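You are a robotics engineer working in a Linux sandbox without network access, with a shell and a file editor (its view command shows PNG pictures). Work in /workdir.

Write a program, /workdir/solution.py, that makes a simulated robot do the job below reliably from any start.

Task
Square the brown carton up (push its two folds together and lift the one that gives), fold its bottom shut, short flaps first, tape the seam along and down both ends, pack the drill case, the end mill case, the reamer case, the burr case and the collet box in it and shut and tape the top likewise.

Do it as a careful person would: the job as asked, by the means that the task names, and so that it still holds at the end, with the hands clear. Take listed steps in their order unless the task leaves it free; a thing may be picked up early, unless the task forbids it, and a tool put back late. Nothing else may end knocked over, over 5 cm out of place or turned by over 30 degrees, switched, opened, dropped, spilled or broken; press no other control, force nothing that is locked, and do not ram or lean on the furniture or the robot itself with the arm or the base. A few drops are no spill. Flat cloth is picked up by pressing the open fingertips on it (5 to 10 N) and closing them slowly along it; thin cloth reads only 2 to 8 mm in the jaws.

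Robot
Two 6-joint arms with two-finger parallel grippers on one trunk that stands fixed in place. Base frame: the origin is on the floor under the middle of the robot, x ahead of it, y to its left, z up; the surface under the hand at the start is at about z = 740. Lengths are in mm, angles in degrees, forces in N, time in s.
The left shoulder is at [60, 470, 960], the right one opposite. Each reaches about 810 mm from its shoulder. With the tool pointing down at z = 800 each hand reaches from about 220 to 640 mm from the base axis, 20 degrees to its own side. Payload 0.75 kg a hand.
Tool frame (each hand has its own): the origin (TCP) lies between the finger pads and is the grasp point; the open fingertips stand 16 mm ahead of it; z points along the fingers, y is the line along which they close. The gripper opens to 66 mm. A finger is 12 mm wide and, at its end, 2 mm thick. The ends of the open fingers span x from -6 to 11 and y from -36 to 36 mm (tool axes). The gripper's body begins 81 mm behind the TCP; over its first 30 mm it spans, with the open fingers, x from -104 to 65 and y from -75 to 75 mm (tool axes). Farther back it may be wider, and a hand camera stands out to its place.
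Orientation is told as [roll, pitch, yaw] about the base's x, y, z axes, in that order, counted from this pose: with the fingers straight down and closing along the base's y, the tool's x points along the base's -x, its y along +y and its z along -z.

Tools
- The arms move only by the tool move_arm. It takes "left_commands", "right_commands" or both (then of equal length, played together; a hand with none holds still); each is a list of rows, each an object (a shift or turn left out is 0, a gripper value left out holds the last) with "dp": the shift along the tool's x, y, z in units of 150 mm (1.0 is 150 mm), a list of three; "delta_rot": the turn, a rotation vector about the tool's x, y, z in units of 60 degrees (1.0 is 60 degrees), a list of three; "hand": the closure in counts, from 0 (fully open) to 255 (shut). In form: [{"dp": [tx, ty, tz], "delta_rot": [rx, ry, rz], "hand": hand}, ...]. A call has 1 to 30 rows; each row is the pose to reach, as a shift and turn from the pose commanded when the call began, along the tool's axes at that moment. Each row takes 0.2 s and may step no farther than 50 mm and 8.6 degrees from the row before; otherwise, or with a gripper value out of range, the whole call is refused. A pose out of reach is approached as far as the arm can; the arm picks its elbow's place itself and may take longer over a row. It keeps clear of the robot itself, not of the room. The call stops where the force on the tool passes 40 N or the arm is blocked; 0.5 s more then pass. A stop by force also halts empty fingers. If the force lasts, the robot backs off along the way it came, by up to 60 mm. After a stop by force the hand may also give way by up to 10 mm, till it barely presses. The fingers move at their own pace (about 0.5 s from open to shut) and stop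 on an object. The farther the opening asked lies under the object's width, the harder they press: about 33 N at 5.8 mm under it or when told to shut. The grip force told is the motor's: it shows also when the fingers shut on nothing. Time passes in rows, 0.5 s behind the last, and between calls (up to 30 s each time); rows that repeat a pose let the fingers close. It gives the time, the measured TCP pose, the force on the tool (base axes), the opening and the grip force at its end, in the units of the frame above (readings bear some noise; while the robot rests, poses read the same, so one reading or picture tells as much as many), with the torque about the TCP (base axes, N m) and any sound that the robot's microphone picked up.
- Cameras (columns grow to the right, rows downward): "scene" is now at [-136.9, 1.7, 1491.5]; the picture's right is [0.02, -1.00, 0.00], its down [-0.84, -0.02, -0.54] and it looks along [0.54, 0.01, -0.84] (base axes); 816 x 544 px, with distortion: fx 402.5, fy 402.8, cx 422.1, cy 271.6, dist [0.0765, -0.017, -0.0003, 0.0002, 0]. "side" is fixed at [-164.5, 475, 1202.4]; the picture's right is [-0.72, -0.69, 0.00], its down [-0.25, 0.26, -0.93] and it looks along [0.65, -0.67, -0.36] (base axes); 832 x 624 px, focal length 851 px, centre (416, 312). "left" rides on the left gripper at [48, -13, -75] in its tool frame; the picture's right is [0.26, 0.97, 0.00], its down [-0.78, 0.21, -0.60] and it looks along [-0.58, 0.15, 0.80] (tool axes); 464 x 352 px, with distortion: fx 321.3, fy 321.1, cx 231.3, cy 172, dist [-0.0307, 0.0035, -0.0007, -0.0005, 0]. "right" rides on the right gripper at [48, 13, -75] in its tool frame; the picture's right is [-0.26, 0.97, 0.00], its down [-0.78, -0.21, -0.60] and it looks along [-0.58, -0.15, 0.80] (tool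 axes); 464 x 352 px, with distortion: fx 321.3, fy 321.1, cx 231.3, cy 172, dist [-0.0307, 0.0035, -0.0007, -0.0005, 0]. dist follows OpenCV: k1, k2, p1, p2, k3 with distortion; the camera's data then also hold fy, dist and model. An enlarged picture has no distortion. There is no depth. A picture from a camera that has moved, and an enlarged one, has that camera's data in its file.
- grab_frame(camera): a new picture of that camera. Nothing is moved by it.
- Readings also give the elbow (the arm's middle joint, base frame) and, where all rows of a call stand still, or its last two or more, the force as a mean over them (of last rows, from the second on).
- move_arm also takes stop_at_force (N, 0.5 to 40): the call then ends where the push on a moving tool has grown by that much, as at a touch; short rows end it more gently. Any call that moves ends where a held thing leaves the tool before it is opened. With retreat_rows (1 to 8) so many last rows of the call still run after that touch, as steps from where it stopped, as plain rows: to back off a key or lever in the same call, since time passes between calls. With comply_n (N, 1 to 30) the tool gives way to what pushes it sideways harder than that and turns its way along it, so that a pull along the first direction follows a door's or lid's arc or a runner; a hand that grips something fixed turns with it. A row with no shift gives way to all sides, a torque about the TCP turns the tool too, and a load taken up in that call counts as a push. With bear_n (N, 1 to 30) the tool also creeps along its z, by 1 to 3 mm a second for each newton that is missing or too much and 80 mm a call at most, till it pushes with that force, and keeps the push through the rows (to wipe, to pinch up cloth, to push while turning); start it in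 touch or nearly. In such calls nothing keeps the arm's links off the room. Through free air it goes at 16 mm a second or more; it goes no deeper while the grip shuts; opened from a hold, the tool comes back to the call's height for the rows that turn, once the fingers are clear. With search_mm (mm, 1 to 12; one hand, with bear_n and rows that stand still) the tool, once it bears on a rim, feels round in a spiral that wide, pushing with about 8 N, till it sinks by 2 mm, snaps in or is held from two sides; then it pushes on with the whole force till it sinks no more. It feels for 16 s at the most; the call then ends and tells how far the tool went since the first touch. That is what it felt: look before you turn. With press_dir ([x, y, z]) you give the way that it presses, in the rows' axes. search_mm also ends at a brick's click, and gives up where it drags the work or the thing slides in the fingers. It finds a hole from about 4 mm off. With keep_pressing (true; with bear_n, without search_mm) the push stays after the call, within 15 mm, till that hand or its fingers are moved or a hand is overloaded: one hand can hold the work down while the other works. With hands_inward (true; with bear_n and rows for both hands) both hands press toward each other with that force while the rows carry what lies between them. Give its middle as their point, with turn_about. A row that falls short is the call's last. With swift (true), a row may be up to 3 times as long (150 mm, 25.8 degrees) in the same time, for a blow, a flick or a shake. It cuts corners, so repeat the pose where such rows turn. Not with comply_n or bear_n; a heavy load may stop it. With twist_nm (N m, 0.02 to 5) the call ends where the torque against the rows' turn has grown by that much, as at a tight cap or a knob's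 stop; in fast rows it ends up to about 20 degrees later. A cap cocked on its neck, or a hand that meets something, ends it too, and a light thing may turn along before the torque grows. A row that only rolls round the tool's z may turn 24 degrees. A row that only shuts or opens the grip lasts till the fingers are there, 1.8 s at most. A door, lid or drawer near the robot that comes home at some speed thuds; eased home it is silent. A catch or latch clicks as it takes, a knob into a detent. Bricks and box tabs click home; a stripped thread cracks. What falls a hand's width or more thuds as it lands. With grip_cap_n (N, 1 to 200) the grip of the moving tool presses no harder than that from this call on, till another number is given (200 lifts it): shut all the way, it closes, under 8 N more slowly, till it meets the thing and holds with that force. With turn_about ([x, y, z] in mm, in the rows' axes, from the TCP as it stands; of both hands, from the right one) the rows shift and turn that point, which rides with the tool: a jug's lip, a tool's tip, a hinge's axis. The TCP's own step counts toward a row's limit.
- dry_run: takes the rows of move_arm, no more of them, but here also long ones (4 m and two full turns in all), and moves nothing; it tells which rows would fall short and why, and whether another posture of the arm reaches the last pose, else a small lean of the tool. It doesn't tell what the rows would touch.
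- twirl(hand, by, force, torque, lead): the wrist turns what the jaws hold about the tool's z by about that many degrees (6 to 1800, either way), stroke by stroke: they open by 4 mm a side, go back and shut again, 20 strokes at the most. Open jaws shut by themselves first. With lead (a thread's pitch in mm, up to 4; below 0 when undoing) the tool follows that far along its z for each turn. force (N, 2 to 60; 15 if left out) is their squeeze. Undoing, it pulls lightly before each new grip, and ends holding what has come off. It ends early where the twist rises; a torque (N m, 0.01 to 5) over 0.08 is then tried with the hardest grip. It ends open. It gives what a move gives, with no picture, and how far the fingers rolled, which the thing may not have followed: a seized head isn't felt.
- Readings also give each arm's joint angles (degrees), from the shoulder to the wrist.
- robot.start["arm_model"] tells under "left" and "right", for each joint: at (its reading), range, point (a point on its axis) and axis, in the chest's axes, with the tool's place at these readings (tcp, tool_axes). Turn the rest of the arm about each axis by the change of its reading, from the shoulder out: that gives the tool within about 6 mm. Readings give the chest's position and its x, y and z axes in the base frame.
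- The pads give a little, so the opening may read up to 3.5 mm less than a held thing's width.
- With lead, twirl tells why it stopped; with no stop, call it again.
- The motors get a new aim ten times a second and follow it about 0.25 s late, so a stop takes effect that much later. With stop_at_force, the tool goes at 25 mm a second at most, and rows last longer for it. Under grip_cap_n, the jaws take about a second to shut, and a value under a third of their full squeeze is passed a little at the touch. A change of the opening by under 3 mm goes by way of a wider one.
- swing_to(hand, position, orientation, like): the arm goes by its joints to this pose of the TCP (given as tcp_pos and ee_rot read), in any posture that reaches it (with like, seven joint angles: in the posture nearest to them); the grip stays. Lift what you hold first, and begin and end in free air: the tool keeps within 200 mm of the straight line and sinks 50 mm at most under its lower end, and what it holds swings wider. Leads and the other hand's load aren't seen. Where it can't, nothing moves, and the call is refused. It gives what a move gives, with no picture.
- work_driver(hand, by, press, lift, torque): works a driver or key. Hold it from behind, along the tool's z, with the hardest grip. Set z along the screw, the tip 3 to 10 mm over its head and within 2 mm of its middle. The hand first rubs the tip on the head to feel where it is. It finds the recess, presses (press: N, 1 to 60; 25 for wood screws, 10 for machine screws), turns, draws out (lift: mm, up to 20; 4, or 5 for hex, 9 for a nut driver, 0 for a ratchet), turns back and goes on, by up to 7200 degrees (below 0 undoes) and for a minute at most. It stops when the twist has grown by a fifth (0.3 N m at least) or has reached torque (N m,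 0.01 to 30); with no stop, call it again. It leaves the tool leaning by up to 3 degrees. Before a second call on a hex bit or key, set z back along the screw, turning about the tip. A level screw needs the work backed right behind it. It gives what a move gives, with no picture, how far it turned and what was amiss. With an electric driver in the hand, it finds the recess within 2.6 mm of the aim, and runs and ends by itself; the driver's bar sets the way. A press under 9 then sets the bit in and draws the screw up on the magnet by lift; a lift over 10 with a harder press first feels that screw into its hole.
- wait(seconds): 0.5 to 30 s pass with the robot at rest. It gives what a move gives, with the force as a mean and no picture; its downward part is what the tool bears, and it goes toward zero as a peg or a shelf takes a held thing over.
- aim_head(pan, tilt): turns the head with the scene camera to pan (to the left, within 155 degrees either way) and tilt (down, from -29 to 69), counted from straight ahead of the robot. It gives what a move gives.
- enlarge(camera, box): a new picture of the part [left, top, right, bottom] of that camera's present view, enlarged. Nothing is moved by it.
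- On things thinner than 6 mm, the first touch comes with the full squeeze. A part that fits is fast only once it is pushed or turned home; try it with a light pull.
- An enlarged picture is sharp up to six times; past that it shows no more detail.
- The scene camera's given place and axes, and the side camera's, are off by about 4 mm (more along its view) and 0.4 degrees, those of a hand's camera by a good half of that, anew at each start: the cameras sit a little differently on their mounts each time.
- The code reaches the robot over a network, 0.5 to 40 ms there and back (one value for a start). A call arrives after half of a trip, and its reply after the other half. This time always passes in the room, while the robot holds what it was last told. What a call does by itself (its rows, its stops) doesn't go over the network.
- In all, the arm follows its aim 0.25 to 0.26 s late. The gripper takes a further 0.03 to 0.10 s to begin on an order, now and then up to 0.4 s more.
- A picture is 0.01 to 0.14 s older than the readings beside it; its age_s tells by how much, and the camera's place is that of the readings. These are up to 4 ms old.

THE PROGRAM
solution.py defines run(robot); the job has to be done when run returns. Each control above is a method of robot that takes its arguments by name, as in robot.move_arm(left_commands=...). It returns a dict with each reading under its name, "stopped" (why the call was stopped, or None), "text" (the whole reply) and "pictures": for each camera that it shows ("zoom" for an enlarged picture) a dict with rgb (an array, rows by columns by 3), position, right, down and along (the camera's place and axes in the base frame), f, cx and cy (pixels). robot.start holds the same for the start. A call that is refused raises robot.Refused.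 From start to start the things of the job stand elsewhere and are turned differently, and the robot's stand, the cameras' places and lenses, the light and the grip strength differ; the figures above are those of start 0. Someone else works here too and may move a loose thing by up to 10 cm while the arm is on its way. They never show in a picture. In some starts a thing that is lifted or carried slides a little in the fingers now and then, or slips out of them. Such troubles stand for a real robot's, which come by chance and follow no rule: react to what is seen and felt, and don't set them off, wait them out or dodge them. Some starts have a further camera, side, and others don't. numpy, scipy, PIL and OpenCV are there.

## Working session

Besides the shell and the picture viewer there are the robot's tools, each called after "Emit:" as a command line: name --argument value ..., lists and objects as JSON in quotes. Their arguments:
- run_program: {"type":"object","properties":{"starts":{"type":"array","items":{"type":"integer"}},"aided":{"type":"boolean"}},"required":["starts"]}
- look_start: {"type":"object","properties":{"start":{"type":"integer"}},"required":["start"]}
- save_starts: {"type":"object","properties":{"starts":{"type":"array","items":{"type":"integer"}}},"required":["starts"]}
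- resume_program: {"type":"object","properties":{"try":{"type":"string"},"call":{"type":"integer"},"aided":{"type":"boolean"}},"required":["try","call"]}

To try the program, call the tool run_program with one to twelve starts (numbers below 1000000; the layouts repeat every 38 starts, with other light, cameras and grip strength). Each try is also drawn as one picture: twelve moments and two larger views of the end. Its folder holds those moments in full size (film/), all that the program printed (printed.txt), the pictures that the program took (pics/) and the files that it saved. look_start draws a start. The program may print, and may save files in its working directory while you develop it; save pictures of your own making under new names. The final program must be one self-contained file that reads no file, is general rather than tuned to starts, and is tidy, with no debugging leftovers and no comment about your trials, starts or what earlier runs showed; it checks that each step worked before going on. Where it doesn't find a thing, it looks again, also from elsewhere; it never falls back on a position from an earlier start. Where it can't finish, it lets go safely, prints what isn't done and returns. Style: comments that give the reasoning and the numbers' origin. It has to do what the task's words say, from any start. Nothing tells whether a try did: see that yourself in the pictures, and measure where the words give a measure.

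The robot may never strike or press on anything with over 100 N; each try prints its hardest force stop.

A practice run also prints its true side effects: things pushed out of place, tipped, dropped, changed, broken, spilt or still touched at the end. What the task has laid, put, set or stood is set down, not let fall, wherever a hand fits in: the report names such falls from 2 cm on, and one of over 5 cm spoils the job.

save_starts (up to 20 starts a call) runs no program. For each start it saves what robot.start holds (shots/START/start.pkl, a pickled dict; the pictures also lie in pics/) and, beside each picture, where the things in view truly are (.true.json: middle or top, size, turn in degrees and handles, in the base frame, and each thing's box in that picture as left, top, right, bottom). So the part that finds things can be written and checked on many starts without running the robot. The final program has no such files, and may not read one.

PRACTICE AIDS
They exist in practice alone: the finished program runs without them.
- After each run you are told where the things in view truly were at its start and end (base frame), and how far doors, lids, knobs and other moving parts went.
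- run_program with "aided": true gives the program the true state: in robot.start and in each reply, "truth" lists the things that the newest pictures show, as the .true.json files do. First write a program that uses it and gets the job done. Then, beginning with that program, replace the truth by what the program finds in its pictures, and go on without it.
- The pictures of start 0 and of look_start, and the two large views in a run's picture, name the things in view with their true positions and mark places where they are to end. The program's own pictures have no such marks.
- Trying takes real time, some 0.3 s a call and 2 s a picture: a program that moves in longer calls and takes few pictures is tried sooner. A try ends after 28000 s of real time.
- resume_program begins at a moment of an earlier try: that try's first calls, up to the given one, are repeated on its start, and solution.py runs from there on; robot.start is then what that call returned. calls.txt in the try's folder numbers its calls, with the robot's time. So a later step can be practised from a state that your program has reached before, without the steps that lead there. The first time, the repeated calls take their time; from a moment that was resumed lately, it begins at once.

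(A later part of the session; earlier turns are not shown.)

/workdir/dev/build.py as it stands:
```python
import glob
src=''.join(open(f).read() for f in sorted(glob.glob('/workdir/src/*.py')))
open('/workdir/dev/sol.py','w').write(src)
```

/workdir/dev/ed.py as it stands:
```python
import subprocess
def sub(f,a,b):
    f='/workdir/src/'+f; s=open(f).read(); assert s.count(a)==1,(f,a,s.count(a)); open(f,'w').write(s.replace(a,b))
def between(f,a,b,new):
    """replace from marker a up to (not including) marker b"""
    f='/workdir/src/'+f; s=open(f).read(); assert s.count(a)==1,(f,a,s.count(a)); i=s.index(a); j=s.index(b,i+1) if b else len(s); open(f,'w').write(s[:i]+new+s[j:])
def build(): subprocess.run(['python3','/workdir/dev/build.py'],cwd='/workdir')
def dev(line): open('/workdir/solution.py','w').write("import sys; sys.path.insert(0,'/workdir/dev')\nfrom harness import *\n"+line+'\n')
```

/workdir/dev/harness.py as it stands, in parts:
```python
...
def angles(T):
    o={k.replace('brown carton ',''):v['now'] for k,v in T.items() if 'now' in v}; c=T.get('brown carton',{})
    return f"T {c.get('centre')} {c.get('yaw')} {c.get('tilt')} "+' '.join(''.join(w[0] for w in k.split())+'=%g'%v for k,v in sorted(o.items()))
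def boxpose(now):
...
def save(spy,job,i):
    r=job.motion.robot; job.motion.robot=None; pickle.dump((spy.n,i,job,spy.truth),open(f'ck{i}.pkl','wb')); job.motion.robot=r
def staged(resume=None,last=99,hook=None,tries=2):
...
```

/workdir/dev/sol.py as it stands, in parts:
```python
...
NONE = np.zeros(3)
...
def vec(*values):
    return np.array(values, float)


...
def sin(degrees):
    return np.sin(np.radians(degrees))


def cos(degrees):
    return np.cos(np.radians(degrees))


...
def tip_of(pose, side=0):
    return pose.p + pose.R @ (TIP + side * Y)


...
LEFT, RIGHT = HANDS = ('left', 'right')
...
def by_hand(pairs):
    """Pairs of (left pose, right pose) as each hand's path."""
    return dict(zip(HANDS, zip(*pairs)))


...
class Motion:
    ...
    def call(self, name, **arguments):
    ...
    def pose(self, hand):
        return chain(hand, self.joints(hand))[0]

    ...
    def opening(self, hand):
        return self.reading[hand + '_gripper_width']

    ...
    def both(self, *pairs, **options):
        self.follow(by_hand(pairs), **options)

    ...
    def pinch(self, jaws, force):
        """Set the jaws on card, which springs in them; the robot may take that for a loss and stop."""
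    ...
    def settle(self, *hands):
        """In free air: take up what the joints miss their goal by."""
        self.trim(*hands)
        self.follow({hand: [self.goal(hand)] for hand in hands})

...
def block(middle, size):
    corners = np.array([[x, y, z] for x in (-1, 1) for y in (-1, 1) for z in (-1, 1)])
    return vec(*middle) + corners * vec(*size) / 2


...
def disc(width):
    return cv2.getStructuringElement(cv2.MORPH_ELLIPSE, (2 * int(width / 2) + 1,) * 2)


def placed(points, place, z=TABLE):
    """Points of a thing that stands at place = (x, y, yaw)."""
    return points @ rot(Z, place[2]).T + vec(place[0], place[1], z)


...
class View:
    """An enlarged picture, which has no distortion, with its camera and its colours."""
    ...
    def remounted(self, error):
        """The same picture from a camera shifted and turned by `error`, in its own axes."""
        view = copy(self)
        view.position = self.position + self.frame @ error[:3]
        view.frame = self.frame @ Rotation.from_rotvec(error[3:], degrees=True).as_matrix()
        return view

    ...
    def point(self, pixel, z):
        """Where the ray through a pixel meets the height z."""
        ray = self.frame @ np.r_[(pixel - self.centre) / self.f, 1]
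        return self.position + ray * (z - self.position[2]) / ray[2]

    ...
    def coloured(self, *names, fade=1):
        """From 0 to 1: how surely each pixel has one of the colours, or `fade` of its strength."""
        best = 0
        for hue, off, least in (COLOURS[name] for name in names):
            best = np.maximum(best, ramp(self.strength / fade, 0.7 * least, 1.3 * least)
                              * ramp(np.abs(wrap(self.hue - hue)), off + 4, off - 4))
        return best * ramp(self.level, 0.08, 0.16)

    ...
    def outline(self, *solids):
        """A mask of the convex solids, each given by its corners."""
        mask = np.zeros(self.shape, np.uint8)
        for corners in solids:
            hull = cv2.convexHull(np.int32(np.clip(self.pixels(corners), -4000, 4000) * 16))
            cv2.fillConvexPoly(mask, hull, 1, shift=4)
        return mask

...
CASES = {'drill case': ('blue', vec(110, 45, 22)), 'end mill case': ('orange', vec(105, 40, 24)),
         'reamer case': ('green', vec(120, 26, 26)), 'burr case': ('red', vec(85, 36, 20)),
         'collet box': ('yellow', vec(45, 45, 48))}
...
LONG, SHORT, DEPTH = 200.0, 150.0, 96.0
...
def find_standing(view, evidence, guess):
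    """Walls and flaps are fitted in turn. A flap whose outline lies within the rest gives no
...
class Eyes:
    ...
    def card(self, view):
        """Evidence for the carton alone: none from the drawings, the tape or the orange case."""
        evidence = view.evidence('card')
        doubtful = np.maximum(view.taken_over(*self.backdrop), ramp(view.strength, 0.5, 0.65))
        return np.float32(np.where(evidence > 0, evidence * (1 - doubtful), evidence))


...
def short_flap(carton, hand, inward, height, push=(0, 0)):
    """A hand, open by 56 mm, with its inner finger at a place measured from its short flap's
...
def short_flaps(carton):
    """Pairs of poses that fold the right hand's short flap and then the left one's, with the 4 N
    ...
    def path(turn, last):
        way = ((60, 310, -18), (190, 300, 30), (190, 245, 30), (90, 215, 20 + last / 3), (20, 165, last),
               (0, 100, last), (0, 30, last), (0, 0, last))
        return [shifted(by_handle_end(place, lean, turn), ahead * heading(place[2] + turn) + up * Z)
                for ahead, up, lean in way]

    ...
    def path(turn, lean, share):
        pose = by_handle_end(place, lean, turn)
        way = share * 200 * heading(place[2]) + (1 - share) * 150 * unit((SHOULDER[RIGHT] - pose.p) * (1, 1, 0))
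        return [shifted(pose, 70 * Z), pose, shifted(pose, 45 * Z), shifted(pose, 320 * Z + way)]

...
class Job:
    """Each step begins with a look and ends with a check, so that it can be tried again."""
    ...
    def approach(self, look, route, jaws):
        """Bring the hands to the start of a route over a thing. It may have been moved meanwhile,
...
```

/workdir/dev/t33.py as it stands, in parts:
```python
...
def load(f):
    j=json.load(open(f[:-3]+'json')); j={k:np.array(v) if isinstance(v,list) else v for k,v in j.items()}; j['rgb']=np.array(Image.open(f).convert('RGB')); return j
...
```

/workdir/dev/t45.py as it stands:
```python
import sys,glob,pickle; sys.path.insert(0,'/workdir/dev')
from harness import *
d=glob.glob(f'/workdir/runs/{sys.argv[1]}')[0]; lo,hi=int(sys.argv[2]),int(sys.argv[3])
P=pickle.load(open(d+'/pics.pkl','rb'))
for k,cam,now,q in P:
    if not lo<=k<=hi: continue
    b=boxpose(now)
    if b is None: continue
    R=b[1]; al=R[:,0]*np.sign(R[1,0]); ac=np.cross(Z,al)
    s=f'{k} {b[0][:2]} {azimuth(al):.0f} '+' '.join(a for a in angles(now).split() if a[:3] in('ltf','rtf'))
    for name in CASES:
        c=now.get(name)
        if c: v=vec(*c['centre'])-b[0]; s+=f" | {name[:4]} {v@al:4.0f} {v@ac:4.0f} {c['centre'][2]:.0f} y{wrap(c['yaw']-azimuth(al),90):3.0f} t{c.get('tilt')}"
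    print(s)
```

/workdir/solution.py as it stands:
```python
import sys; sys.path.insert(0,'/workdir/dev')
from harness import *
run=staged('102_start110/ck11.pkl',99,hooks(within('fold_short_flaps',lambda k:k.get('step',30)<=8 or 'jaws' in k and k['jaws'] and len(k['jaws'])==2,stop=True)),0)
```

```bash
cd /workdir; cut -c1-220 runs/104_start110/log.txt | sed 's/bbf=[^ ]* //; s/fbf=[^ ]* //; s/lbf=[^ ]* //;s/rbf=[^ ]* //'| tail -28; python3 dev/t45.py 104_start110 500 540 | cut -c1-50,150-220
```

```text
[487]  btf=-73.4 ftf=-67.7 ltf=10.6 rtf=78.7 box [0.2 1.  0. ] -0 0 lag [ 1.8 -0.8  1.2] [ 5.8 -1.9  0.9] F 1 4
[489]  ltf=10.6 rtf=97.4 box [0.2 1.  0. ] -0 0 lag [ 1.7 -1.   1.2] [ 7.2 -2.4  1. ] F 0 4
[491]  ltf=10.5 rtf=114.6 box [0.2 1.  0. ] -0 0 lag [ 1.7 -1.   1.2] [ 7.3 -1.9  0.3] F 0 4
[493]  ltf=1.3 rtf=114.1 box [0.2 1.  0. ] -0 0 lag [0.6 1.4 7.2] [ 2.  -1.7  1.3] F 0 3
[495]  ftf=-67.7 ltf=1.3 rtf=114.3 box [ 0.2  1.  -0.1] -0 0 lag [1.  0.3 7.1] [ 2.  -2.   1.8] F 0 3
[497]  ftf=-67.7 ltf=2 rtf=114.5 box [ 0.2  1.  -0.1] -0 0 lag [ 0.3 -0.1  0.5] [ 1.2 -1.9  1.8] F 0 3
[499]  ftf=-67.7 ltf=4.3 rtf=112.4 box [ 0.2  1.  -0.1] -0 0 lag [ 3.5  0.3 -0.6] [-3.8 -1.7  2.8] F 4 5
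[501]  ftf=-67.7 ltf=14.1 rtf=112.3 box [ 0.2  1.  -0.1] -0 0 lag [ 2.6  0.3 -1.3] [-4.6 -1.5  2.8] F 4 5
[503]  ftf=-67.7 ltf=28.4 rtf=112.3 box [ 0.2  1.  -0.1] -0 0 lag [ 2.3  0.5 -1.3] [-4.6 -1.5  2.8] F 4 5
[505]  ftf=-67.7 ltf=43.4 rtf=112.3 box [ 0.2  1.  -0.1] -0 0 lag [ 3.2  1.4 -1.6] [-3.8 -1.7  2.8] F 4 4
[507]  ltf=58 rtf=112.4 box [0.2 1.  0. ] -0 0 lag [ 3.1  1.8 -1.9] [-4.1 -1.6  2.7] F 4 4
[509]  ltf=73.6 rtf=112.4 box [0.2 1.  0. ] -0 0 lag [ 3.1  1.9 -0.9] [-4.1 -1.6  2.7] F 4 3
[511]  ltf=88.8 rtf=112.6 box [0.2 1.  0. ] -0 0 lag [2.3 1.5 0. ] [-4.4 -1.6  2.9] F 4 3
[513]  ltf=101.5 rtf=112.8 box [0.2 1.  0. ] -0 0 lag [ 2.5  2.5 -2.3] [-4.4 -1.6  2.9] F 4 3
[515]  ltf=101.6 rtf=116.7 box [0.2 1.  0. ] -0 0 lag [ 5.7  2.5 -8.2] [-8.4 -1.1  1.2] F 2 2
[517]  ltf=101.6 rtf=132.6 box [0.2 1.  0. ] -0 0 lag [ 14.5   2.3 -23. ] [-9.8  1.  -1.5] F 0 0
[519]  ltf=101.9 rtf=148 box [0.9 1.  0. ] -0 0 lag [ 15.7   2.5 -24. ] [-8.4  2.5 -0.2] F 0 0
[521]  ltf=101.9 rtf=148 box [0.9 1.  0. ] -0 0 lag [ 15.7   2.5 -24. ] [-8.4  2.5 -0.2] F 0 0
[523]  ltf=101.9 rtf=148 box [0.9 1.  0. ] -0 0 lag [ 15.2   2.6 -23.4] [-8.4  2.5 -0.2] F 0 0
[525]  ltf=102 rtf=148 box [0.9 1.  0. ] -0 0 lag [ 15.2   2.6 -23.4] [-8.3  2.8  0.2] F 0 0
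[528]  ltf=101.8 rtf=139 box [3.  0.9 0. ] -0 0 lag [ 13.5   2.5 -23.1] [-5.6  2.   0.2] F 0 0
[530]  ltf=101.8 rtf=139 box [3.  0.9 0. ] -0 0 lag [ 13.5   2.5 -23.1] [-5.6  2.   0.2] F 0 0
== [534] STOP t=1034 cpu=46 heard 
    [433.0, -49.0, 790.0] -43.0 90 btf=-73.3 rtf=89.3 rw=89.1
    true [ 380.8 -105.9  790. ] yaw -43.4 up [ 0. -0.  1.] th 89.1 | seen [ 379.4 -103.9  136.5   -0.   838.    90.    90.   -71.8  -67.4]
== [535] FAILED t=1034 cpu=46 heard 
    [433.0, -49.0, 790.0] -43.0 90 btf=-73.3 rtf=89.3 rw=89.1
    true [ 380.8 -105.9  790. ] yaw -43.4 up [ 0. -0.  1.] th 89.1 | seen [ 379.4 -103.9  136.5   -0.   838.    90.    90.   -71.8  -67.4]
501 [ 383. -108.] 137 ltf=14.1 rtf=112.3 | dril  -y -2 t0 | coll    6  -52 793 y  0 t0
503 [ 383. -108.] 137 ltf=28.4 rtf=112.3 | dril  -y -2 t0 | coll    6  -52 793 y  0 t0
505 [ 383. -108.] 137 ltf=43.4 rtf=112.3 | dril  -y -2 t0 | coll    6  -52 793 y  0 t0
507 [ 383. -108.] 137 ltf=58 rtf=112.4 | dril  -52-2 t0 | coll    6  -52 793 y  0 t0
509 [ 383. -108.] 137 ltf=73.6 rtf=112.4 | dril  -y -2 t0 | coll    6  -52 793 y  0 t0
511 [ 383. -108.] 137 ltf=88.8 rtf=112.6 | dril  -y -2 t0 | coll    6  -52 793 y  0 t0
513 [ 383. -108.] 137 ltf=101.5 rtf=112.8 | dril   y -2 t0 | coll    6  -52 793 y  0 t0
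515 [ 383. -108.] 137 ltf=101.6 rtf=116.7 | dril   y -2 t0 | coll    6  -52 793 y  0 t0
517 [ 383. -108.] 137 ltf=101.6 rtf=132.6 | dril   y -2 t0 | coll    6  -52 793 y  0 t1
519 [ 382.5 -107.5] 137 ltf=101.9 rtf=148 | dril   y -2 t0 | coll    6  -51 794 y -1 t2
521 [ 382.5 -107.5] 137 ltf=101.9 rtf=148 | dril   y -2 t0 | coll    6  -51 794 y -1 t3
523 [ 382.5 -107.5] 137 ltf=101.9 rtf=148 | dril   y -2 t0 | coll    6  -51 794 y -1 t3
525 [ 382.5 -107.5] 137 ltf=102 rtf=148 | dril  -5 -2 t0 | coll    6  -51 794 y -1 t3
528 [ 381. -106.] 137 ltf=101.8 rtf=139 | dril  -5 -3 t0 | coll    6  -51 794 y -1 t2
530 [ 381. -106.] 137 ltf=101.8 rtf=139 | dril  -5 -3 t0 | coll    6  -51 794 y -1 t2
533 [ 380.8 -105.9] 137 rtf=89.3 | dril  -53   -8 | coll    4  -51 793 y -1 t0
534 [ 380.8 -105.9] 137 rtf=89.3 | dril  -53   -8 | coll    4  -51 793 y -1 t0
535 [ 380.8 -105.9] 137 rtf=89.3 | dril  -53   -8 | coll    4  -51 793 y -1 t0
```

```bash
cd /workdir; cat src/d_eyes.py; sed -n 1,137p src/c_vision.py; grep -n "def shows_inside" -A22 src/c_vision.py
```

```text
# ---------------------------------------------------------------------------------------------
# Looking

# Pan and tilt of the head: the first shows the whole table, the others are for looking again.
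HEAD = [(-8, 50), (12, 54), (-30, 48)]
WHOLE_TABLE = vec(450, -150, TABLE), 1500

# Postures in which the head's camera sees both open fingers against the table: the place of the
# fingertips, the heading, lean and roll of `leaning`, and which way the wrist is bent. Of many
# such, these leave the least doubt about the joints' zeros (under 2 mm at the fingertips).
SHOWINGS = {LEFT: [(290, 110, 890, -40, 80, 30, 0), (430, 40, 880, -100, 40, 180, 0),
                   (280, 140, 880, -150, 30, -30, 0), (300, 140, 930, -110, 80, 60, 0),
                   (330, 20, 980, -40, 90, 60, 0), (390, 30, 840, -120, 40, 0, 1)],
            RIGHT: [(300, -440, 860, 60, 60, 0, 0), (350, -300, 980, 10, 90, 0, 0),
                    (280, -120, 940, 90, 80, 180, 0), (430, -140, 850, 60, 60, 0, 1),
                    (320, -370, 950, 60, 90, 120, 1), (430, -200, 850, 130, 30, -150, 1)]}

# How far the camera's place and axes (as told) and each arm's joint zeros (as measured) may be off.
DOUBT = np.r_[4, 4, 6, 0.4, 0.4, 0.4, [1, 0.5, 0.8, 2, 2, 2.5] * 2]


class Eyes:
    """The head's camera, brought into agreement with the arms, and the hands' cameras."""

    def __init__(self, motion):
        self.motion, self.mounting, self.white = motion, np.zeros(6), None
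        self.head = self.whole = self.backdrop = None
        self.sizes = {hand: motion.robot.start['pictures'][hand]['rgb'].shape[1::-1] for hand in HANDS}

    def aim(self, head):
        if head != self.head:
            self.motion.call('aim_head', pan=head[0], tilt=head[1])
            self.whole = self.motion.call('grab_frame', camera='scene')['pictures']['scene']
            self.head = head

    def view(self, point, width, head=HEAD[0]):
        """A picture from the head of about `width` mm round a point."""
        self.aim(head)
        whole = View(self.whole, vec(0, 0, 255))
        size = vec(*whole.shape[::-1])
        part = size * min(1, width * whole.scale(point) / size[0])
        corner = np.clip(whole.pixels(point)[0] - part / 2, 0, size - part)
        box = np.int32([*corner, *(corner + part)]).tolist()
        view = View(self.motion.call('enlarge', camera='scene', box=box)['pictures']['zoom'], self.white)
        self.white = view.white
        return view.remounted(self.mounting)

    def hand_view(self, hand):
        """A picture from a hand, placed where the hand truly is."""
        view = View(self.motion.call('enlarge', camera=hand, box=[0, 0, *self.sizes[hand]])['pictures']['zoom'])
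        q = self.motion.joints(hand)
        true, read = (chain(hand, angles)[0] for angles in (q, q - self.motion.arms[hand].zero))
        turn = true.R @ read.R.T
        view.position, view.frame = true.p + turn @ (view.position - read.p), turn @ view.frame
        return view

    def calibrate(self):
        """Show the fingers to the head's camera, and find the camera's error and the joints'
        zeros that put them where they were seen."""
        motion, sightings, empty = self.motion, [], self.view(*WHOLE_TABLE)
        for pair in zip(*SHOWINGS.values()):
            motion.travel({hand: postures(hand, tip_at(vec(x, y, z), leaning(heading(way), lean, roll)))[0][bent]
                           for hand, (x, y, z, way, lean, roll, bent) in zip(HANDS, pair)},
                          {LEFT: 66, RIGHT: 66})
            for hand in HANDS:
                view = self.view(tip_of(motion.pose(hand)), 300)
                sightings += [(hand, motion.joints(hand), view, side, pixel)
                              for side, pixel in find_tips(view, motion.pose(hand), empty).items()]
        motion.rest(*HANDS)

        def misses(errors):
            zeros, rows = dict(zip(HANDS, errors[6:].reshape(2, 6))), []
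            for hand, q, view, side, pixel in sightings:
                end = tip_of(chain(hand, q + zeros[hand])[0], side)
                rows.append((view.remounted(errors[:6]).pixels(end)[0] - pixel) / view.scale(end))
            return np.reshape(rows, (-1, 2))

        # A fingertip is found within about 1 mm; a wrong find loses its weight round by round.
        errors, weights = np.zeros(18), np.ones(len(sightings))
        for tolerance in (8, 4, 2.5, 2.5):
            errors = least_squares(lambda x: np.r_[(misses(x).T * weights).ravel(), x / DOUBT], errors).x
            weights = 1 / (1 + np.sum(misses(errors) ** 2, axis=1) / tolerance ** 2)
        for hand, zero in zip(HANDS, errors[6:].reshape(2, 6)):
            if sum(weight > 0.5 for weight, seen in zip(weights, sightings) if seen[0] == hand) < 6:
                raise Trouble(f'the {hand} fingers were not seen well enough to aim them')
            motion.set_zero(hand, zero)
        self.mounting = errors[:6]
        return misses(errors)

    def search(self, name, find, point, width):
        """Look near a point, then more widely and with the head turned elsewhere."""
        looks = [(point, width, HEAD[0]), (point, width + 300, HEAD[0])]
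        looks += [(vec(450, y, TABLE), 800, head) for head in HEAD for y in (150, -200, -550)]
        for look in looks:
            found = find(self.view(*look))
            if found is not None:
                return found
        raise Trouble(f'the {name} was not found')

    def map_table(self, things):
        """Map the table, and note the card-coloured drawings behind it."""
        view = self.view(*WHOLE_TABLE)
        card = np.uint8(view.coloured('card') > 0.2) & ~cv2.dilate(view.outline(*things), np.ones((15, 15)))
        self.backdrop = view, cv2.dilate(card, np.ones((5, 5)))
        return TableMap(view, things)

    def card(self, view):
        """Evidence for the carton alone: none from the drawings, the tape or the orange case."""
        evidence = view.evidence('card')
        doubtful = np.maximum(view.taken_over(*self.backdrop), ramp(view.strength, 0.5, 0.65))
        return np.float32(np.where(evidence > 0, evidence * (1 - doubtful), evidence))


# ---------------------------------------------------------------------------------------------
# Seeing

# A tint is the logarithms of red over green and of green over blue, less the table top's; shade
# hardly changes it. For each colour: its tint's direction, how far that may be off (halfway to
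# the next colour), and the least strength. Orange and card differ in strength alone.
COLOURS = {'red': (5, 22, 0.38), 'orange': (52, 15, 0.46), 'card': (54, 22, 0.17),
           'yellow': (80, 13, 0.5), 'green': (144, 40, 0.27), 'blue': (238, 40, 0.29)}


def ramp(values, low, high):
    return np.clip((values - low) / (high - low), 0, 1)


def block(middle, size):
    corners = np.array([[x, y, z] for x in (-1, 1) for y in (-1, 1) for z in (-1, 1)])
    return vec(*middle) + corners * vec(*size) / 2


def drum(middle, radius, height):
    return np.array([vec(*middle) + radius * heading(angle) + z * Z
                     for angle in range(0, 360, 15) for z in (-height / 2, height / 2)])


def disc(width):
    return cv2.getStructuringElement(cv2.MORPH_ELLIPSE, (2 * int(width / 2) + 1,) * 2)


def placed(points, place, z=TABLE):
    """Points of a thing that stands at place = (x, y, yaw)."""
    return points @ rot(Z, place[2]).T + vec(place[0], place[1], z)


def maximise(score, guess, steps, rounds=2):
    """Nelder and Mead's search, begun anew with shorter steps since it may stall on a ridge."""
    for scale in 0.5 ** np.arange(rounds):
        simplex = np.vstack([guess, guess + scale * np.diag(steps)])
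        guess = minimize(lambda x: -score(x), guess, method='Nelder-Mead',
                         options={'initial_simplex': simplex, 'xatol': 0.15, 'fatol': np.inf,
                                  'maxfev': 90 * len(guess)}).x
    return guess


class View:
    """An enlarged picture, which has no distortion, with its camera and its colours."""

    def __init__(self, picture, white=None):
        self.position = picture['position']
        self.frame = np.column_stack([picture[name] for name in ('right', 'down', 'along')])
        self.f, self.centre = picture['f'], vec(picture['cx'], picture['cy'])
        image = cv2.GaussianBlur(picture['rgb'].astype(np.float32), (0, 0), 0.7) + 4
        tint, level = -np.diff(np.log(image), axis=2), image.max(2)
        self.white = self.table_colour(tint, level) if white is None else white
        tint -= self.white[:2]
        self.strength, self.hue = cv2.cartToPolar(tint[..., 0], tint[..., 1], angleInDegrees=True)
        self.level = level / np.float32(self.white[2])
        self.shape = level.shape

    @staticmethod
    def table_colour(tint, level):
        """The commonest of the bright and nearly grey colours."""
        tint, level, white = tint[::3, ::3], level[::3, ::3], vec(0.02, 0.1)
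        for radius in (0.2, 0.1, 0.06):
            near = ((np.linalg.norm(tint - white, axis=2) < radius)
                    & (level > 0.6 * np.percentile(level, 95)))
            if near.sum() < 50:
                raise Trouble('the table is not in view')
            white = np.median(tint[near], axis=0)
        return np.r_[white, np.median(level[near])]

    def remounted(self, error):
        """The same picture from a camera shifted and turned by `error`, in its own axes."""
        view = copy(self)
        view.position = self.position + self.frame @ error[:3]
        view.frame = self.frame @ Rotation.from_rotvec(error[3:], degrees=True).as_matrix()
        return view

    def pixels(self, points):
        local = (np.atleast_2d(points) - self.position) @ self.frame
        return self.centre + self.f * local[:, :2] / np.maximum(local[:, 2:], 10)

    def point(self, pixel, z):
        """Where the ray through a pixel meets the height z."""
        ray = self.frame @ np.r_[(pixel - self.centre) / self.f, 1]
        return self.position + ray * (z - self.position[2]) / ray[2]

    def scale(self, point):
        """Pixels for each mm at a point."""
        return self.f / ((point - self.position) @ self.frame[:, 2])

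    def taken_over(self, other, mask):
        """A mask of the table in another view, redrawn for this one."""
        square = block((450, 0, TABLE), (200, 200, 0))[::2]
        warp = cv2.getPerspectiveTransform(np.float32(other.pixels(square)), np.float32(self.pixels(square)))
        return cv2.warpPerspective(mask, warp, self.shape[::-1], flags=cv2.INTER_NEAREST)

    def coloured(self, *names, fade=1):
        """From 0 to 1: how surely each pixel has one of the colours, or `fade` of its strength."""
        best = 0
        for hue, off, least in (COLOURS[name] for name in names):
            best = np.maximum(best, ramp(self.strength / fade, 0.7 * least, 1.3 * least)
                              * ramp(np.abs(wrap(self.hue - hue)), off + 4, off - 4))
        return best * ramp(self.level, 0.08, 0.16)

    def dark(self):
        """From 0 to 1: the robot's own grey, which is under half as bright as the table."""
        return ramp(self.level, 0.55, 0.4) * ramp(self.strength, 0.3, 0.2)

    def evidence(self, *names, fade=1):
        """1 for the colours, -1 for others, and 0 where the robot may hide something."""
        match = self.coloured(*names, fade=fade)
        return (match - (1 - match) * (1 - self.dark())).astype(np.float32)

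    def outline(self, *solids):
        """A mask of the convex solids, each given by its corners."""
        mask = np.zeros(self.shape, np.uint8)
        for corners in solids:
            hull = cv2.convexHull(np.int32(np.clip(self.pixels(corners), -4000, 4000) * 16))
            cv2.fillConvexPoly(mask, hull, 1, shift=4)
        return mask

    def total(self, evidence, *solids):
        """The evidence within the solids' outline, and the outline's area."""
        mask = self.outline(*solids)
        area = cv2.countNonZero(mask)
        return cv2.mean(evidence, mask)[0] * area, max(area, 1)

    def blobs(self, mask, z, least):
        """The middles of a mask's patches of over `least` mm2, taken to lie at the height z."""
        _, _, stats, middles = cv2.connectedComponentsWithStats(np.uint8(mask))
        points = [self.point(middle, z) for middle in middles[1:]]
        return [point for point, area in zip(points, stats[1:, 4])
                if area > least * self.scale(point) ** 2 and 150 < point[0] < 800]


450:def shows_inside(view, carton, name):
451-    """Whether a case's colour shows in the carton's mouth. Shade deepens the card's tint, so the
452-    colour has to be strong. The thinnest case shows 500 mm2 of it."""
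453-    mouth = placed(block(NONE, (LONG, SHORT, 0)), carton, carton.height)
454-    colour = np.float32(view.coloured(CASES[name][0], fade=1.55))
455-    return view.total(colour, mouth)[0] > 120 * view.scale(carton.rim) ** 2
456-
457-
458-def shows_tape(view, carton, end):
459-    """Whether tape shows on the seam and down the left end (1) or the right one (-1). Its tint is
460-    stronger than the card's beside it by 0.4, or else, in the end's shade, it is a fifth lighter.
461-    Bare card differs by 0.04 at most."""
462-    def looks(point, way):
463-        patch = np.array([point + 11 * i * carton.across + 3 * j * way for i in (-1, 1) for j in (-1, 1)])
464-        return vec(*(np.divide(*view.total(values, patch)) for values in (view.strength, np.log(view.level))))
465-
466-    spots = [(carton.rim + along * carton.along + 2 * Z, carton.along) for along in range(-90, 91, 10) if end > 0]
467-    spots += [(carton.rim + end * (LONG / 2 + 4) * carton.along - down * Z, Z) for down in (12, 22, 32)]
468-    return all(max((looks(point, way) - looks(point + side * carton.across, way)).max() for side in (-50, 50)) > 0.09
469-               for point, way in spots)
470-
471-
472-def find_tips(view, pose, empty):
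```

```bash
cd /workdir; cat dev/hv.py | head -30; cat > dev/t46.py <<'EOF'
import sys,glob,pickle,os; sys.path.insert(0,'/workdir/dev')
from harness import *
from PIL import Image
def off_middle(view, carton, name):
    mouth = placed(block(NONE, (LONG, SHORT, 0)), carton, carton.height)
    mask = np.uint8(view.coloured(CASES[name][0], fade=1.55) > 0.5) & view.outline(mouth)
    mask = cv2.morphologyEx(mask, cv2.MORPH_OPEN, disc(3))
    spots = [(view.point(pixel[::-1], carton.height - 25) - carton.rim) @ carton.along for pixel in np.argwhere(mask)[::3]]
    return np.percentile(spots, [2, 98])
ims=[]
for run in sys.argv[1:]:
  for d in sorted(glob.glob(f'/workdir/runs/{run}*')):
    try: P=pickle.load(open(d+'/pics.pkl','rb')); n,_,job,_=pickle.load(open(d+'/ck11.pkl','rb'))
    except Exception as e: continue
    files=sorted(glob.glob(d+'/pics/*_zoom.png'),key=lambda f:int(os.path.basename(f).split('_')[0]))
    if len(files)!=len(P): print(d,len(files),len(P)); continue
    i=[j for j,p in enumerate(P) if p[0]==n-1][0]
    pic=dict(P[i][1],rgb=np.array(Image.open(files[i]).convert('RGB')))
    view=View(pic,job.eyes.white).remounted(job.eyes.mounting)
    c2=find_standing(view,job.eyes.card(view),job.carton)
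    t=None
    for k,cam,now,q in P[i:i+10]:
        b=boxpose(now)
        if b is not None and 'collet box' in now:
            R=b[1]; al=R[:,0]*np.sign(R[1,0]); t=(vec(*now['collet box']['centre'])-b[0])@al; break
    e=off_middle(view,job.carton,'collet box'); e2=off_middle(view,c2,'collet box') if c2 else vec(0,0)
    print(d[-12:],'true %.1f'%(t if t is not None else 99),'old carton %.1f w %.1f'%(e.mean(),e[1]-e[0]),'new %.1f'%e2.mean(), np.array(job.carton[:4]),c2 and np.array(c2[:4]))
    ims.append(cv2.resize(pic['rgb'],(400,267)))
ims=ims[-12:]; ims+=[ims[0]*0]*(-len(ims)%3)
Image.fromarray(np.vstack([np.hstack(ims[k:k+3]) for k in range(0,len(ims),3)])).save('/workdir/view/s.png')
EOF
python3 dev/t46.py 08 09 10
```

```text
"""hv.py RUN...: the tape checks' pictures"""
from tv import *
ims=[]
for d in sorted(sum((glob.glob(f'/workdir/runs/{a}*') for a in sys.argv[1:]),[])):
    from PIL import Image
    F=sorted(glob.glob(d+'/pics/*_zoom.json'),key=lambda f:int(f.split('/')[-1].split('_')[0])); J=[json.load(open(f)) for f in F]
    pos=[np.array(j['position']) for j in J]
    idx=[i for i,p in enumerate(pos) if p[0]>300 and p[2]<1150 and -400<p[1]<-150 and abs(np.array(J[i]['along'])@heading(138)-.0)>0 and np.array(J[i]['along'])@heading(130)>.4]
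    idx=[i for i in idx if np.linalg.norm(pos[i][:2]-vec(520,-240))<90][-2:]
    for i in idx:
        for k in (i-1,i):
            im=np.array(Image.open(F[k][:-4]+'png').convert('RGB')); im=cv2.resize(im,(360,260),interpolation=cv2.INTER_AREA); cv2.putText(im,d.split('start')[-1]+':'+F[k].split('/')[-1][:4],(4,18),0,.6,(255,0,255),2); ims.append(im)
sheet(ims,4)
/082_start41 true 3.8 old carton 2.6 w 44.4 new 2.5 [362.2  -4.4  91.2   1. ] [361.3  -4.   90.9   1.2]
/082_start43 true 1.3 old carton 1.9 w 44.7 new 1.9 [351.4  -9.1  90.5   2.2] [351.4  -9.1  90.6   2.2]
/082_start46 true 2.0 old carton 1.7 w 44.1 new 1.6 [347.9  -4.3  90.2   2. ] [347.9  -4.2  90.3   2. ]
/082_start47 true 5.9 old carton 4.7 w 45.9 new 6.5 [356.3  -3.   91.1   1.5] [359.4  -4.   89.9   1.6]
100_start101 true 3.9 old carton 3.1 w 44.7 new 2.8 [350.6  -6.6  91.6   0.4] [350.4  -6.   91.2   0.6]
100_start105 true 1.0 old carton 2.0 w 43.9 new 1.9 [348.8  -7.8  91.3   0.3] [348.1  -7.7  91.2   0.4]
100_start106 true 4.5 old carton 4.1 w 44.7 new 4.5 [351.4  -8.2  88.6   2.5] [350.7  -8.7  88.8   2.6]
102_start108 true 5.3 old carton 5.8 w 44.5 new 5.8 [343.3  -1.2  89.6   3. ] [343.9  -0.9  89.3   2.8]
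102_start109 true 5.0 old carton 5.8 w 44.8 new 5.5 [363.1  -4.3  91.4   0.4] [363.5  -3.5  90.9   0.3]
102_start110 true 2.8 old carton 4.1 w 44.7 new 2.1 [350.6  -0.4  92.4   0.7] [350.1   1.5  92.4  -0.1]
102_start111 true 2.0 old carton 0.7 w 44.7 new 0.8 [341.6  -3.6  89.9  -0.4] [341.5  -3.6  89.8  -0.2]
102_start112 true 2.7 old carton 3.8 w 45.0 new 3.3 [354.7  -1.2  91.8   0.2] [354.5  -0.4  91.5   0.3]
102_start113 true -0.4 old carton -0.8 w 44.5 new -2.0 [350.1   1.1  90.5   2.5] [349.6   2.4  90.4   2.1]
102_start120 true 2.3 old carton 0.8 w 44.2 new 1.1 [346.5  -3.   89.8   2.1] [347.2  -3.4  90.    2.3]
102_start125 true 0.8 old carton -0.5 w 44.3 new -0.2 [353.1  -1.   89.7   1.8] [352.8  -1.3  89.6   1.7]
```

```bash
cd /workdir; cat > dev/t47.py <<'EOF'
import sys,glob,pickle,re; sys.path.insert(0,'/workdir/dev')
from harness import *
for run in sys.argv[1:]:
  for d in sorted(glob.glob(f'/workdir/runs/{run}*')):
    try: P=pickle.load(open(d+'/pics.pkl','rb')); L=open(d+'/log.txt').read()
    except Exception as e: continue
    ns=[int(x) for x in re.findall(r'\[(\d+)\] fold_short_flaps',L)]
    for n in ns:
        now={}
        for k,cam,nw,q in P:
            if n-1<=k<=n+6: now.update(nw)
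        s=' '.join(a for a in angles(now).split() if a[:3] in('ltf','rtf','lbf','rbf','ftf','btf'))
        if 'tf=8' in s or 'tf=9' in s or 'tf=6' in s: print(d[-12:],n,s)
EOF
python3 dev/t47.py 06 07 08 09 10
```

```text
/072_start61 501 btf=-74.7 ftf=-68.2 ltf=85.3 rtf=11.2
/075_start53 498 btf=-71.5 ftf=-70.9 ltf=84.1 rtf=85.6
/082_start41 461 btf=-72.4 ftf=-71.5 ltf=85.5 rtf=86.9
/082_start43 470 btf=-70.9 ftf=-68.7 ltf=84.2 rtf=85.6
/082_start46 548 btf=-68.6 ftf=-68.2 ltf=85.5 rtf=86.1
/082_start47 544 btf=-72.9 ftf=-67.6 ltf=83.5 rtf=85.2
/083_start47 547 btf=-73.6 ftf=-67.6 ltf=86 rtf=87.8
100_start101 577 btf=-68.2 ftf=-66.9 ltf=83.8 rtf=85.3
100_start105 610 btf=-73.4 ftf=-68.5 ltf=84.3 rtf=85.8
100_start106 531 btf=-68.7 ftf=-71.2 ltf=85.3 rtf=86.5
102_start108 535 btf=-69.2 ftf=-68.5 ltf=84.4 rtf=85.5
102_start109 468 btf=-75.4 ftf=-71.9 ltf=84.3 rtf=85.8
102_start110 474 btf=-72.8 ftf=-67.2 ltf=84.7 rtf=86.6
102_start111 525 btf=-65.8 ftf=-70.2 ltf=84.9 rtf=85.6
102_start112 562 btf=-74.6 ftf=-68.9 ltf=85.3 rtf=87
102_start113 553 btf=-72.8 ftf=-68.4 ltf=84.7 rtf=85.8
102_start120 517 btf=-69.4 ftf=-67.8 ltf=84.1 rtf=85.5
102_start125 501 btf=-73.4 ftf=-70.5 ltf=83.4 rtf=85.7
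103_start110 474 btf=-73.3 ftf=-82.3 lbf=89.7 ltf=60.2 rtf=88.5
```

```bash
cd /workdir/dev; cat >> harness.py <<'EOF'

def creep(spy,job):
    def fold(self):
        motion = self.motion
        def show(tag):
            self.eyes.view(self.carton.rim,450); print(f'[{spy.n}] t={spy.clock:.0f}',tag,' '.join(a for a in angles(spy.now).split() if a[:3] in('ltf','rtf')),[motion.opening(h) for h in HANDS],[round(self.carton.height - 3 - tip_of(motion.pose(h))[2],1) for h in HANDS])
        carton = self.approach(self.look, lambda carton: by_hand(short_flaps(carton)), {LEFT: 56, RIGHT: 56})
        way = short_flaps(carton)
        motion.both(way[1], step=15)
        motion.settle(*HANDS)
        motion.both(*way[2:], step=8)
        for force,secs in ((15,1),(15,25),(15,1),(30,1)):
            motion.both(way[-1],step=8); show('down')
            for _ in range(2):
                depths = {hand: carton.height - 3 - tip_of(motion.pose(hand))[2] for hand in HANDS}
                motion.pinch({hand: 3.5 + depth * sin(19) / cos(19) for hand, depth in depths.items()}, force)
            show('pinched'); motion.call('wait', seconds=secs); show('held %d %d'%(force,secs))
            motion.pinch({LEFT: 56, RIGHT: 56}, 200)
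            motion.both([short_flap(carton, hand, 40, 0) for hand in HANDS],[short_flap(carton, hand, 45, 25) for hand in HANDS],step=15); show('free'); motion.call('wait', seconds=10); show('free+10')
            motion.both([short_flap(carton, hand, 48, -15,(0,3)) for hand in HANDS],step=8)
        raise Enough
    Job.fold_short_flaps=fold
EOF
python3 - <<EOF
from ed import *
dev("run=staged('102_start113/ck11.pkl',99,creep,0)")
EOF
```

```text
(no output)
```

Emit:
resume_program --try "102_start113" --call 518 --aided true

```text
start 113: the program ran to its end; ended at 1280 s after 80 calls; force stops 0; side effects: pk carton left top is still touched; pk carton right top is still touched; picture: runs/105_start113/film.png
truly, at the start (base frame, mm): brown carton middle [453.0, -214.0, 742.0], turned -67.0 degrees; drill case middle [428.0, -54.0, 751.0], turned -1.0 degrees; brown carton inside top [414.0, -231.0, 818.0], turned -67.0 degrees; end mill case middle [340.0, 44.0, 752.0], turned -159.0 degrees; reamer case middle [616.0, -70.0, 753.0], turned 173.0 degrees; burr case middle [532.0, 69.0, 750.0], turned -71.0 degrees; collet box middle [426.0, 202.0, 764.0], turned -92.0 degrees; brown carton left bottom flap middle [367.0, -223.0, 748.0], turned to 0.0 degrees (shut 90.0, open 0.0); brown carton front bottom flap middle [373.0, -248.0, 742.0], turned to 0.0 degrees (shut 90.0, open 0.0); brown carton back bottom flap middle [432.0, -386.0, 751.0], turned to 0.0 degrees (shut 90.0, open 0.0); brown carton left wall middle [443.0, -191.0, 748.0], turned to 2.0 degrees (shut 90.0, open 0.0); brown carton back wall middle [512.0, -352.0, 751.0], turned to 178.0 degrees (shut 90.0, open 0.0); brown carton right bottom flap middle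 [446.0, -407.0, 744.0], turned to -0.0 degrees (shut 90.0, open 0.0); brown carton right wall middle [522.0, -375.0, 744.0], turned to 2.0 degrees (shut 90.0, open 0.0); brown carton left top flap middle [519.0, -159.0, 748.0], turned to 0.0 degrees (shut 90.0, open 0.0); brown carton front top flap middle [532.0, -180.0, 742.0], turned to 0.0 degrees (shut 90.0, open 0.0)
truly, at the end (base frame, mm): brown carton middle [431.0, -45.0, 790.0], turned -44.0 degrees; drill case middle [428.0, -138.0, 758.0], turned 44.0 degrees; brown carton inside top [378.0, -101.0, 748.0], turned -44.0 degrees; end mill case middle [339.0, -65.0, 759.0], turned 47.0 degrees; reamer case middle [388.0, -103.0, 756.0], turned -133.0 degrees; burr case middle [358.0, -125.0, 779.0], turned -132.0 degrees; collet box middle [411.0, -72.0, 793.0], turned 135.0 degrees; brown carton left top flap middle [333.0, -57.0, 821.0], turned to 109.9 degrees (shut 90.0, open 0.0); brown carton right top flap middle [428.0, -151.0, 818.0], turned to 115.2 degrees (shut 90.0, open 0.0); brown carton right wall middle [454.0, -174.0, 790.0], turned to 87.4 degrees (shut 90.0, open 0.0); brown carton left wall middle [306.0, -33.0, 790.0], turned to 87.4 degrees (shut 90.0, open 0.0); brown carton left bottom flap middle [335.0, -58.0, 745.0], turned to 89.7 degrees (shut 90.0, open 0.0); brown carton right bottom flap middle [425.0, -148.0, 745.0], turned to 89.7 degrees (shut 90.0, open 0.0); brown carton back wall middle [330.0, -161.0, 790.0], turned to 92.6 degrees (shut 90.0, open 0.0); brown carton front bottom flap middle [405.0, -73.0, 742.0], turned to 90.0 degrees (shut 90.0, open 0.0); brown carton back bottom flap middle [356.0, -133.0, 742.0], turned to 90.0 degrees (shut 90.0, open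 0.0)
truly, parts that move: brown carton left bottom flap turns from 90 (shut) to 0 (open) degrees: 0 at the start, 0 to 161.4 on the way, 89.7 at the end; brown carton front bottom flap turns from 90 (shut) to 0 (open) degrees: 0 at the start, -0.2 to 90.4 on the way, 90 at the end; brown carton back bottom flap turns from 90 (shut) to 0 (open) degrees: 0 at the start, -1.5 to 90.4 on the way, 90 at the end; brown carton left wall turns from 90 (shut) to 0 (open) degrees: 2 at the start, 2 to 97.2 on the way, 87.4 at the end; brown carton back wall turns from 90 (shut) to 0 (open) degrees: 178 at the start, 82.8 to 178 on the way, 92.6 at the end; brown carton right bottom flap turns from 90 (shut) to 0 (open) degrees: -0 at the start, -0 to 162.8 on the way, 89.7 at the end; brown carton right wall turns from 90 (shut) to 0 (open) degrees: 2 at the start, 2 to 97.2 on the way, 87.4 at the end; brown carton left top flap turns from 90 (shut) to 0 (open) degrees: 0 at the start, 0 to 145.6 on the way, 109.9 at the end
```

```bash
cd /workdir; cut -c1-200 runs/105_start113/log.txt
```

```text
[547] t=1169 down ltf=136.2 rtf=128.2 [55.9, 56.5] [np.float64(41.3), np.float64(40.0)]
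[550] t=1173 pinched ltf=145.2 rtf=148 [29.9, 27.7] [np.float64(42.1), np.float64(42.1)]
[552] t=1175 held 15 1 ltf=145.2 rtf=148 [29.9, 27.6] [np.float64(42.2), np.float64(41.6)]
[555] t=1178 free ltf=85.6 rtf=86.5 [55.6, 55.8] [np.float64(-9.5), np.float64(-13.6)]
[557] t=1188 free+10 ltf=85.6 rtf=86.5 [55.6, 55.8] [np.float64(-15.2), np.float64(-17.1)]
[560] t=1192 down ltf=136.3 rtf=133.1 [55.8, 55.8] [np.float64(44.7), np.float64(42.1)]
[563] t=1196 pinched ltf=145.2 rtf=148 [31.7, 28.1] [np.float64(45.5), np.float64(41.8)]
[565] t=1221 held 15 25 ltf=145.2 rtf=148 [31.3, 28.0] [np.float64(45.1), np.float64(42.2)]
[568] t=1224 free ltf=88.2 rtf=90 [55.4, 56.1] [np.float64(-11.1), np.float64(-13.8)]
[570] t=1235 free+10 ltf=88.2 rtf=90 [55.4, 56.1] [np.float64(-16.3), np.float64(-18.2)]
[573] t=1238 down ltf=134.7 rtf=134 [55.9, 55.9] [np.float64(44.8), np.float64(41.3)]
[576] t=1242 pinched ltf=145.2 rtf=148 [32.2, 27.8] [np.float64(45.7), np.float64(42.0)]
[578] t=1244 held 15 1 ltf=145.2 rtf=148 [32.2, 27.8] [np.float64(45.6), np.float64(42.0)]
[581] t=1247 free ltf=88.2 rtf=89.9 [56.2, 55.8] [np.float64(-9.8), np.float64(-12.1)]
[583] t=1257 free+10 ltf=88.2 rtf=89.9 [56.2, 55.8] [np.float64(-15.6), np.float64(-16.7)]
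[586] t=1261 down ltf=135.4 rtf=134.6 [56.4, 56.3] [np.float64(46.2), np.float64(41.4)]
[589] t=1263 pinched ltf=145.6 rtf=148.3 [32.1, 27.6] [np.float64(46.8), np.float64(42.5)]
[591] t=1265 held 30 1 ltf=145.6 rtf=148.3 [32.1, 27.6] [np.float64(45.8), np.float64(42.5)]
[594] t=1268 free ltf=88.3 rtf=90.1 [55.8, 55.4] [np.float64(-10.6), np.float64(-13.3)]
[596] t=1278 free+10 ltf=88.3 rtf=90.1 [55.8, 55.4] [np.float64(-16.9), np.float64(-16.7)]
== [598] FAILED t=1280 cpu=30 heard 
    [431.0, -45.0, 790.0] -44.0 90 bbf=90 bw=92.6 fbf=90 lbf=89.7 ltf=109.9 lw=87.4 rbf=89.7 rtf=115.2 rw=87.4
    true [ 380.2 -103.1  790. ] yaw -43.5 up [-0. -0.  1.] th 87.4 | seen [ 382.8 -108.9  136.2    1.1  838.    30.7   -1.7  -73.6  -70.2]
```

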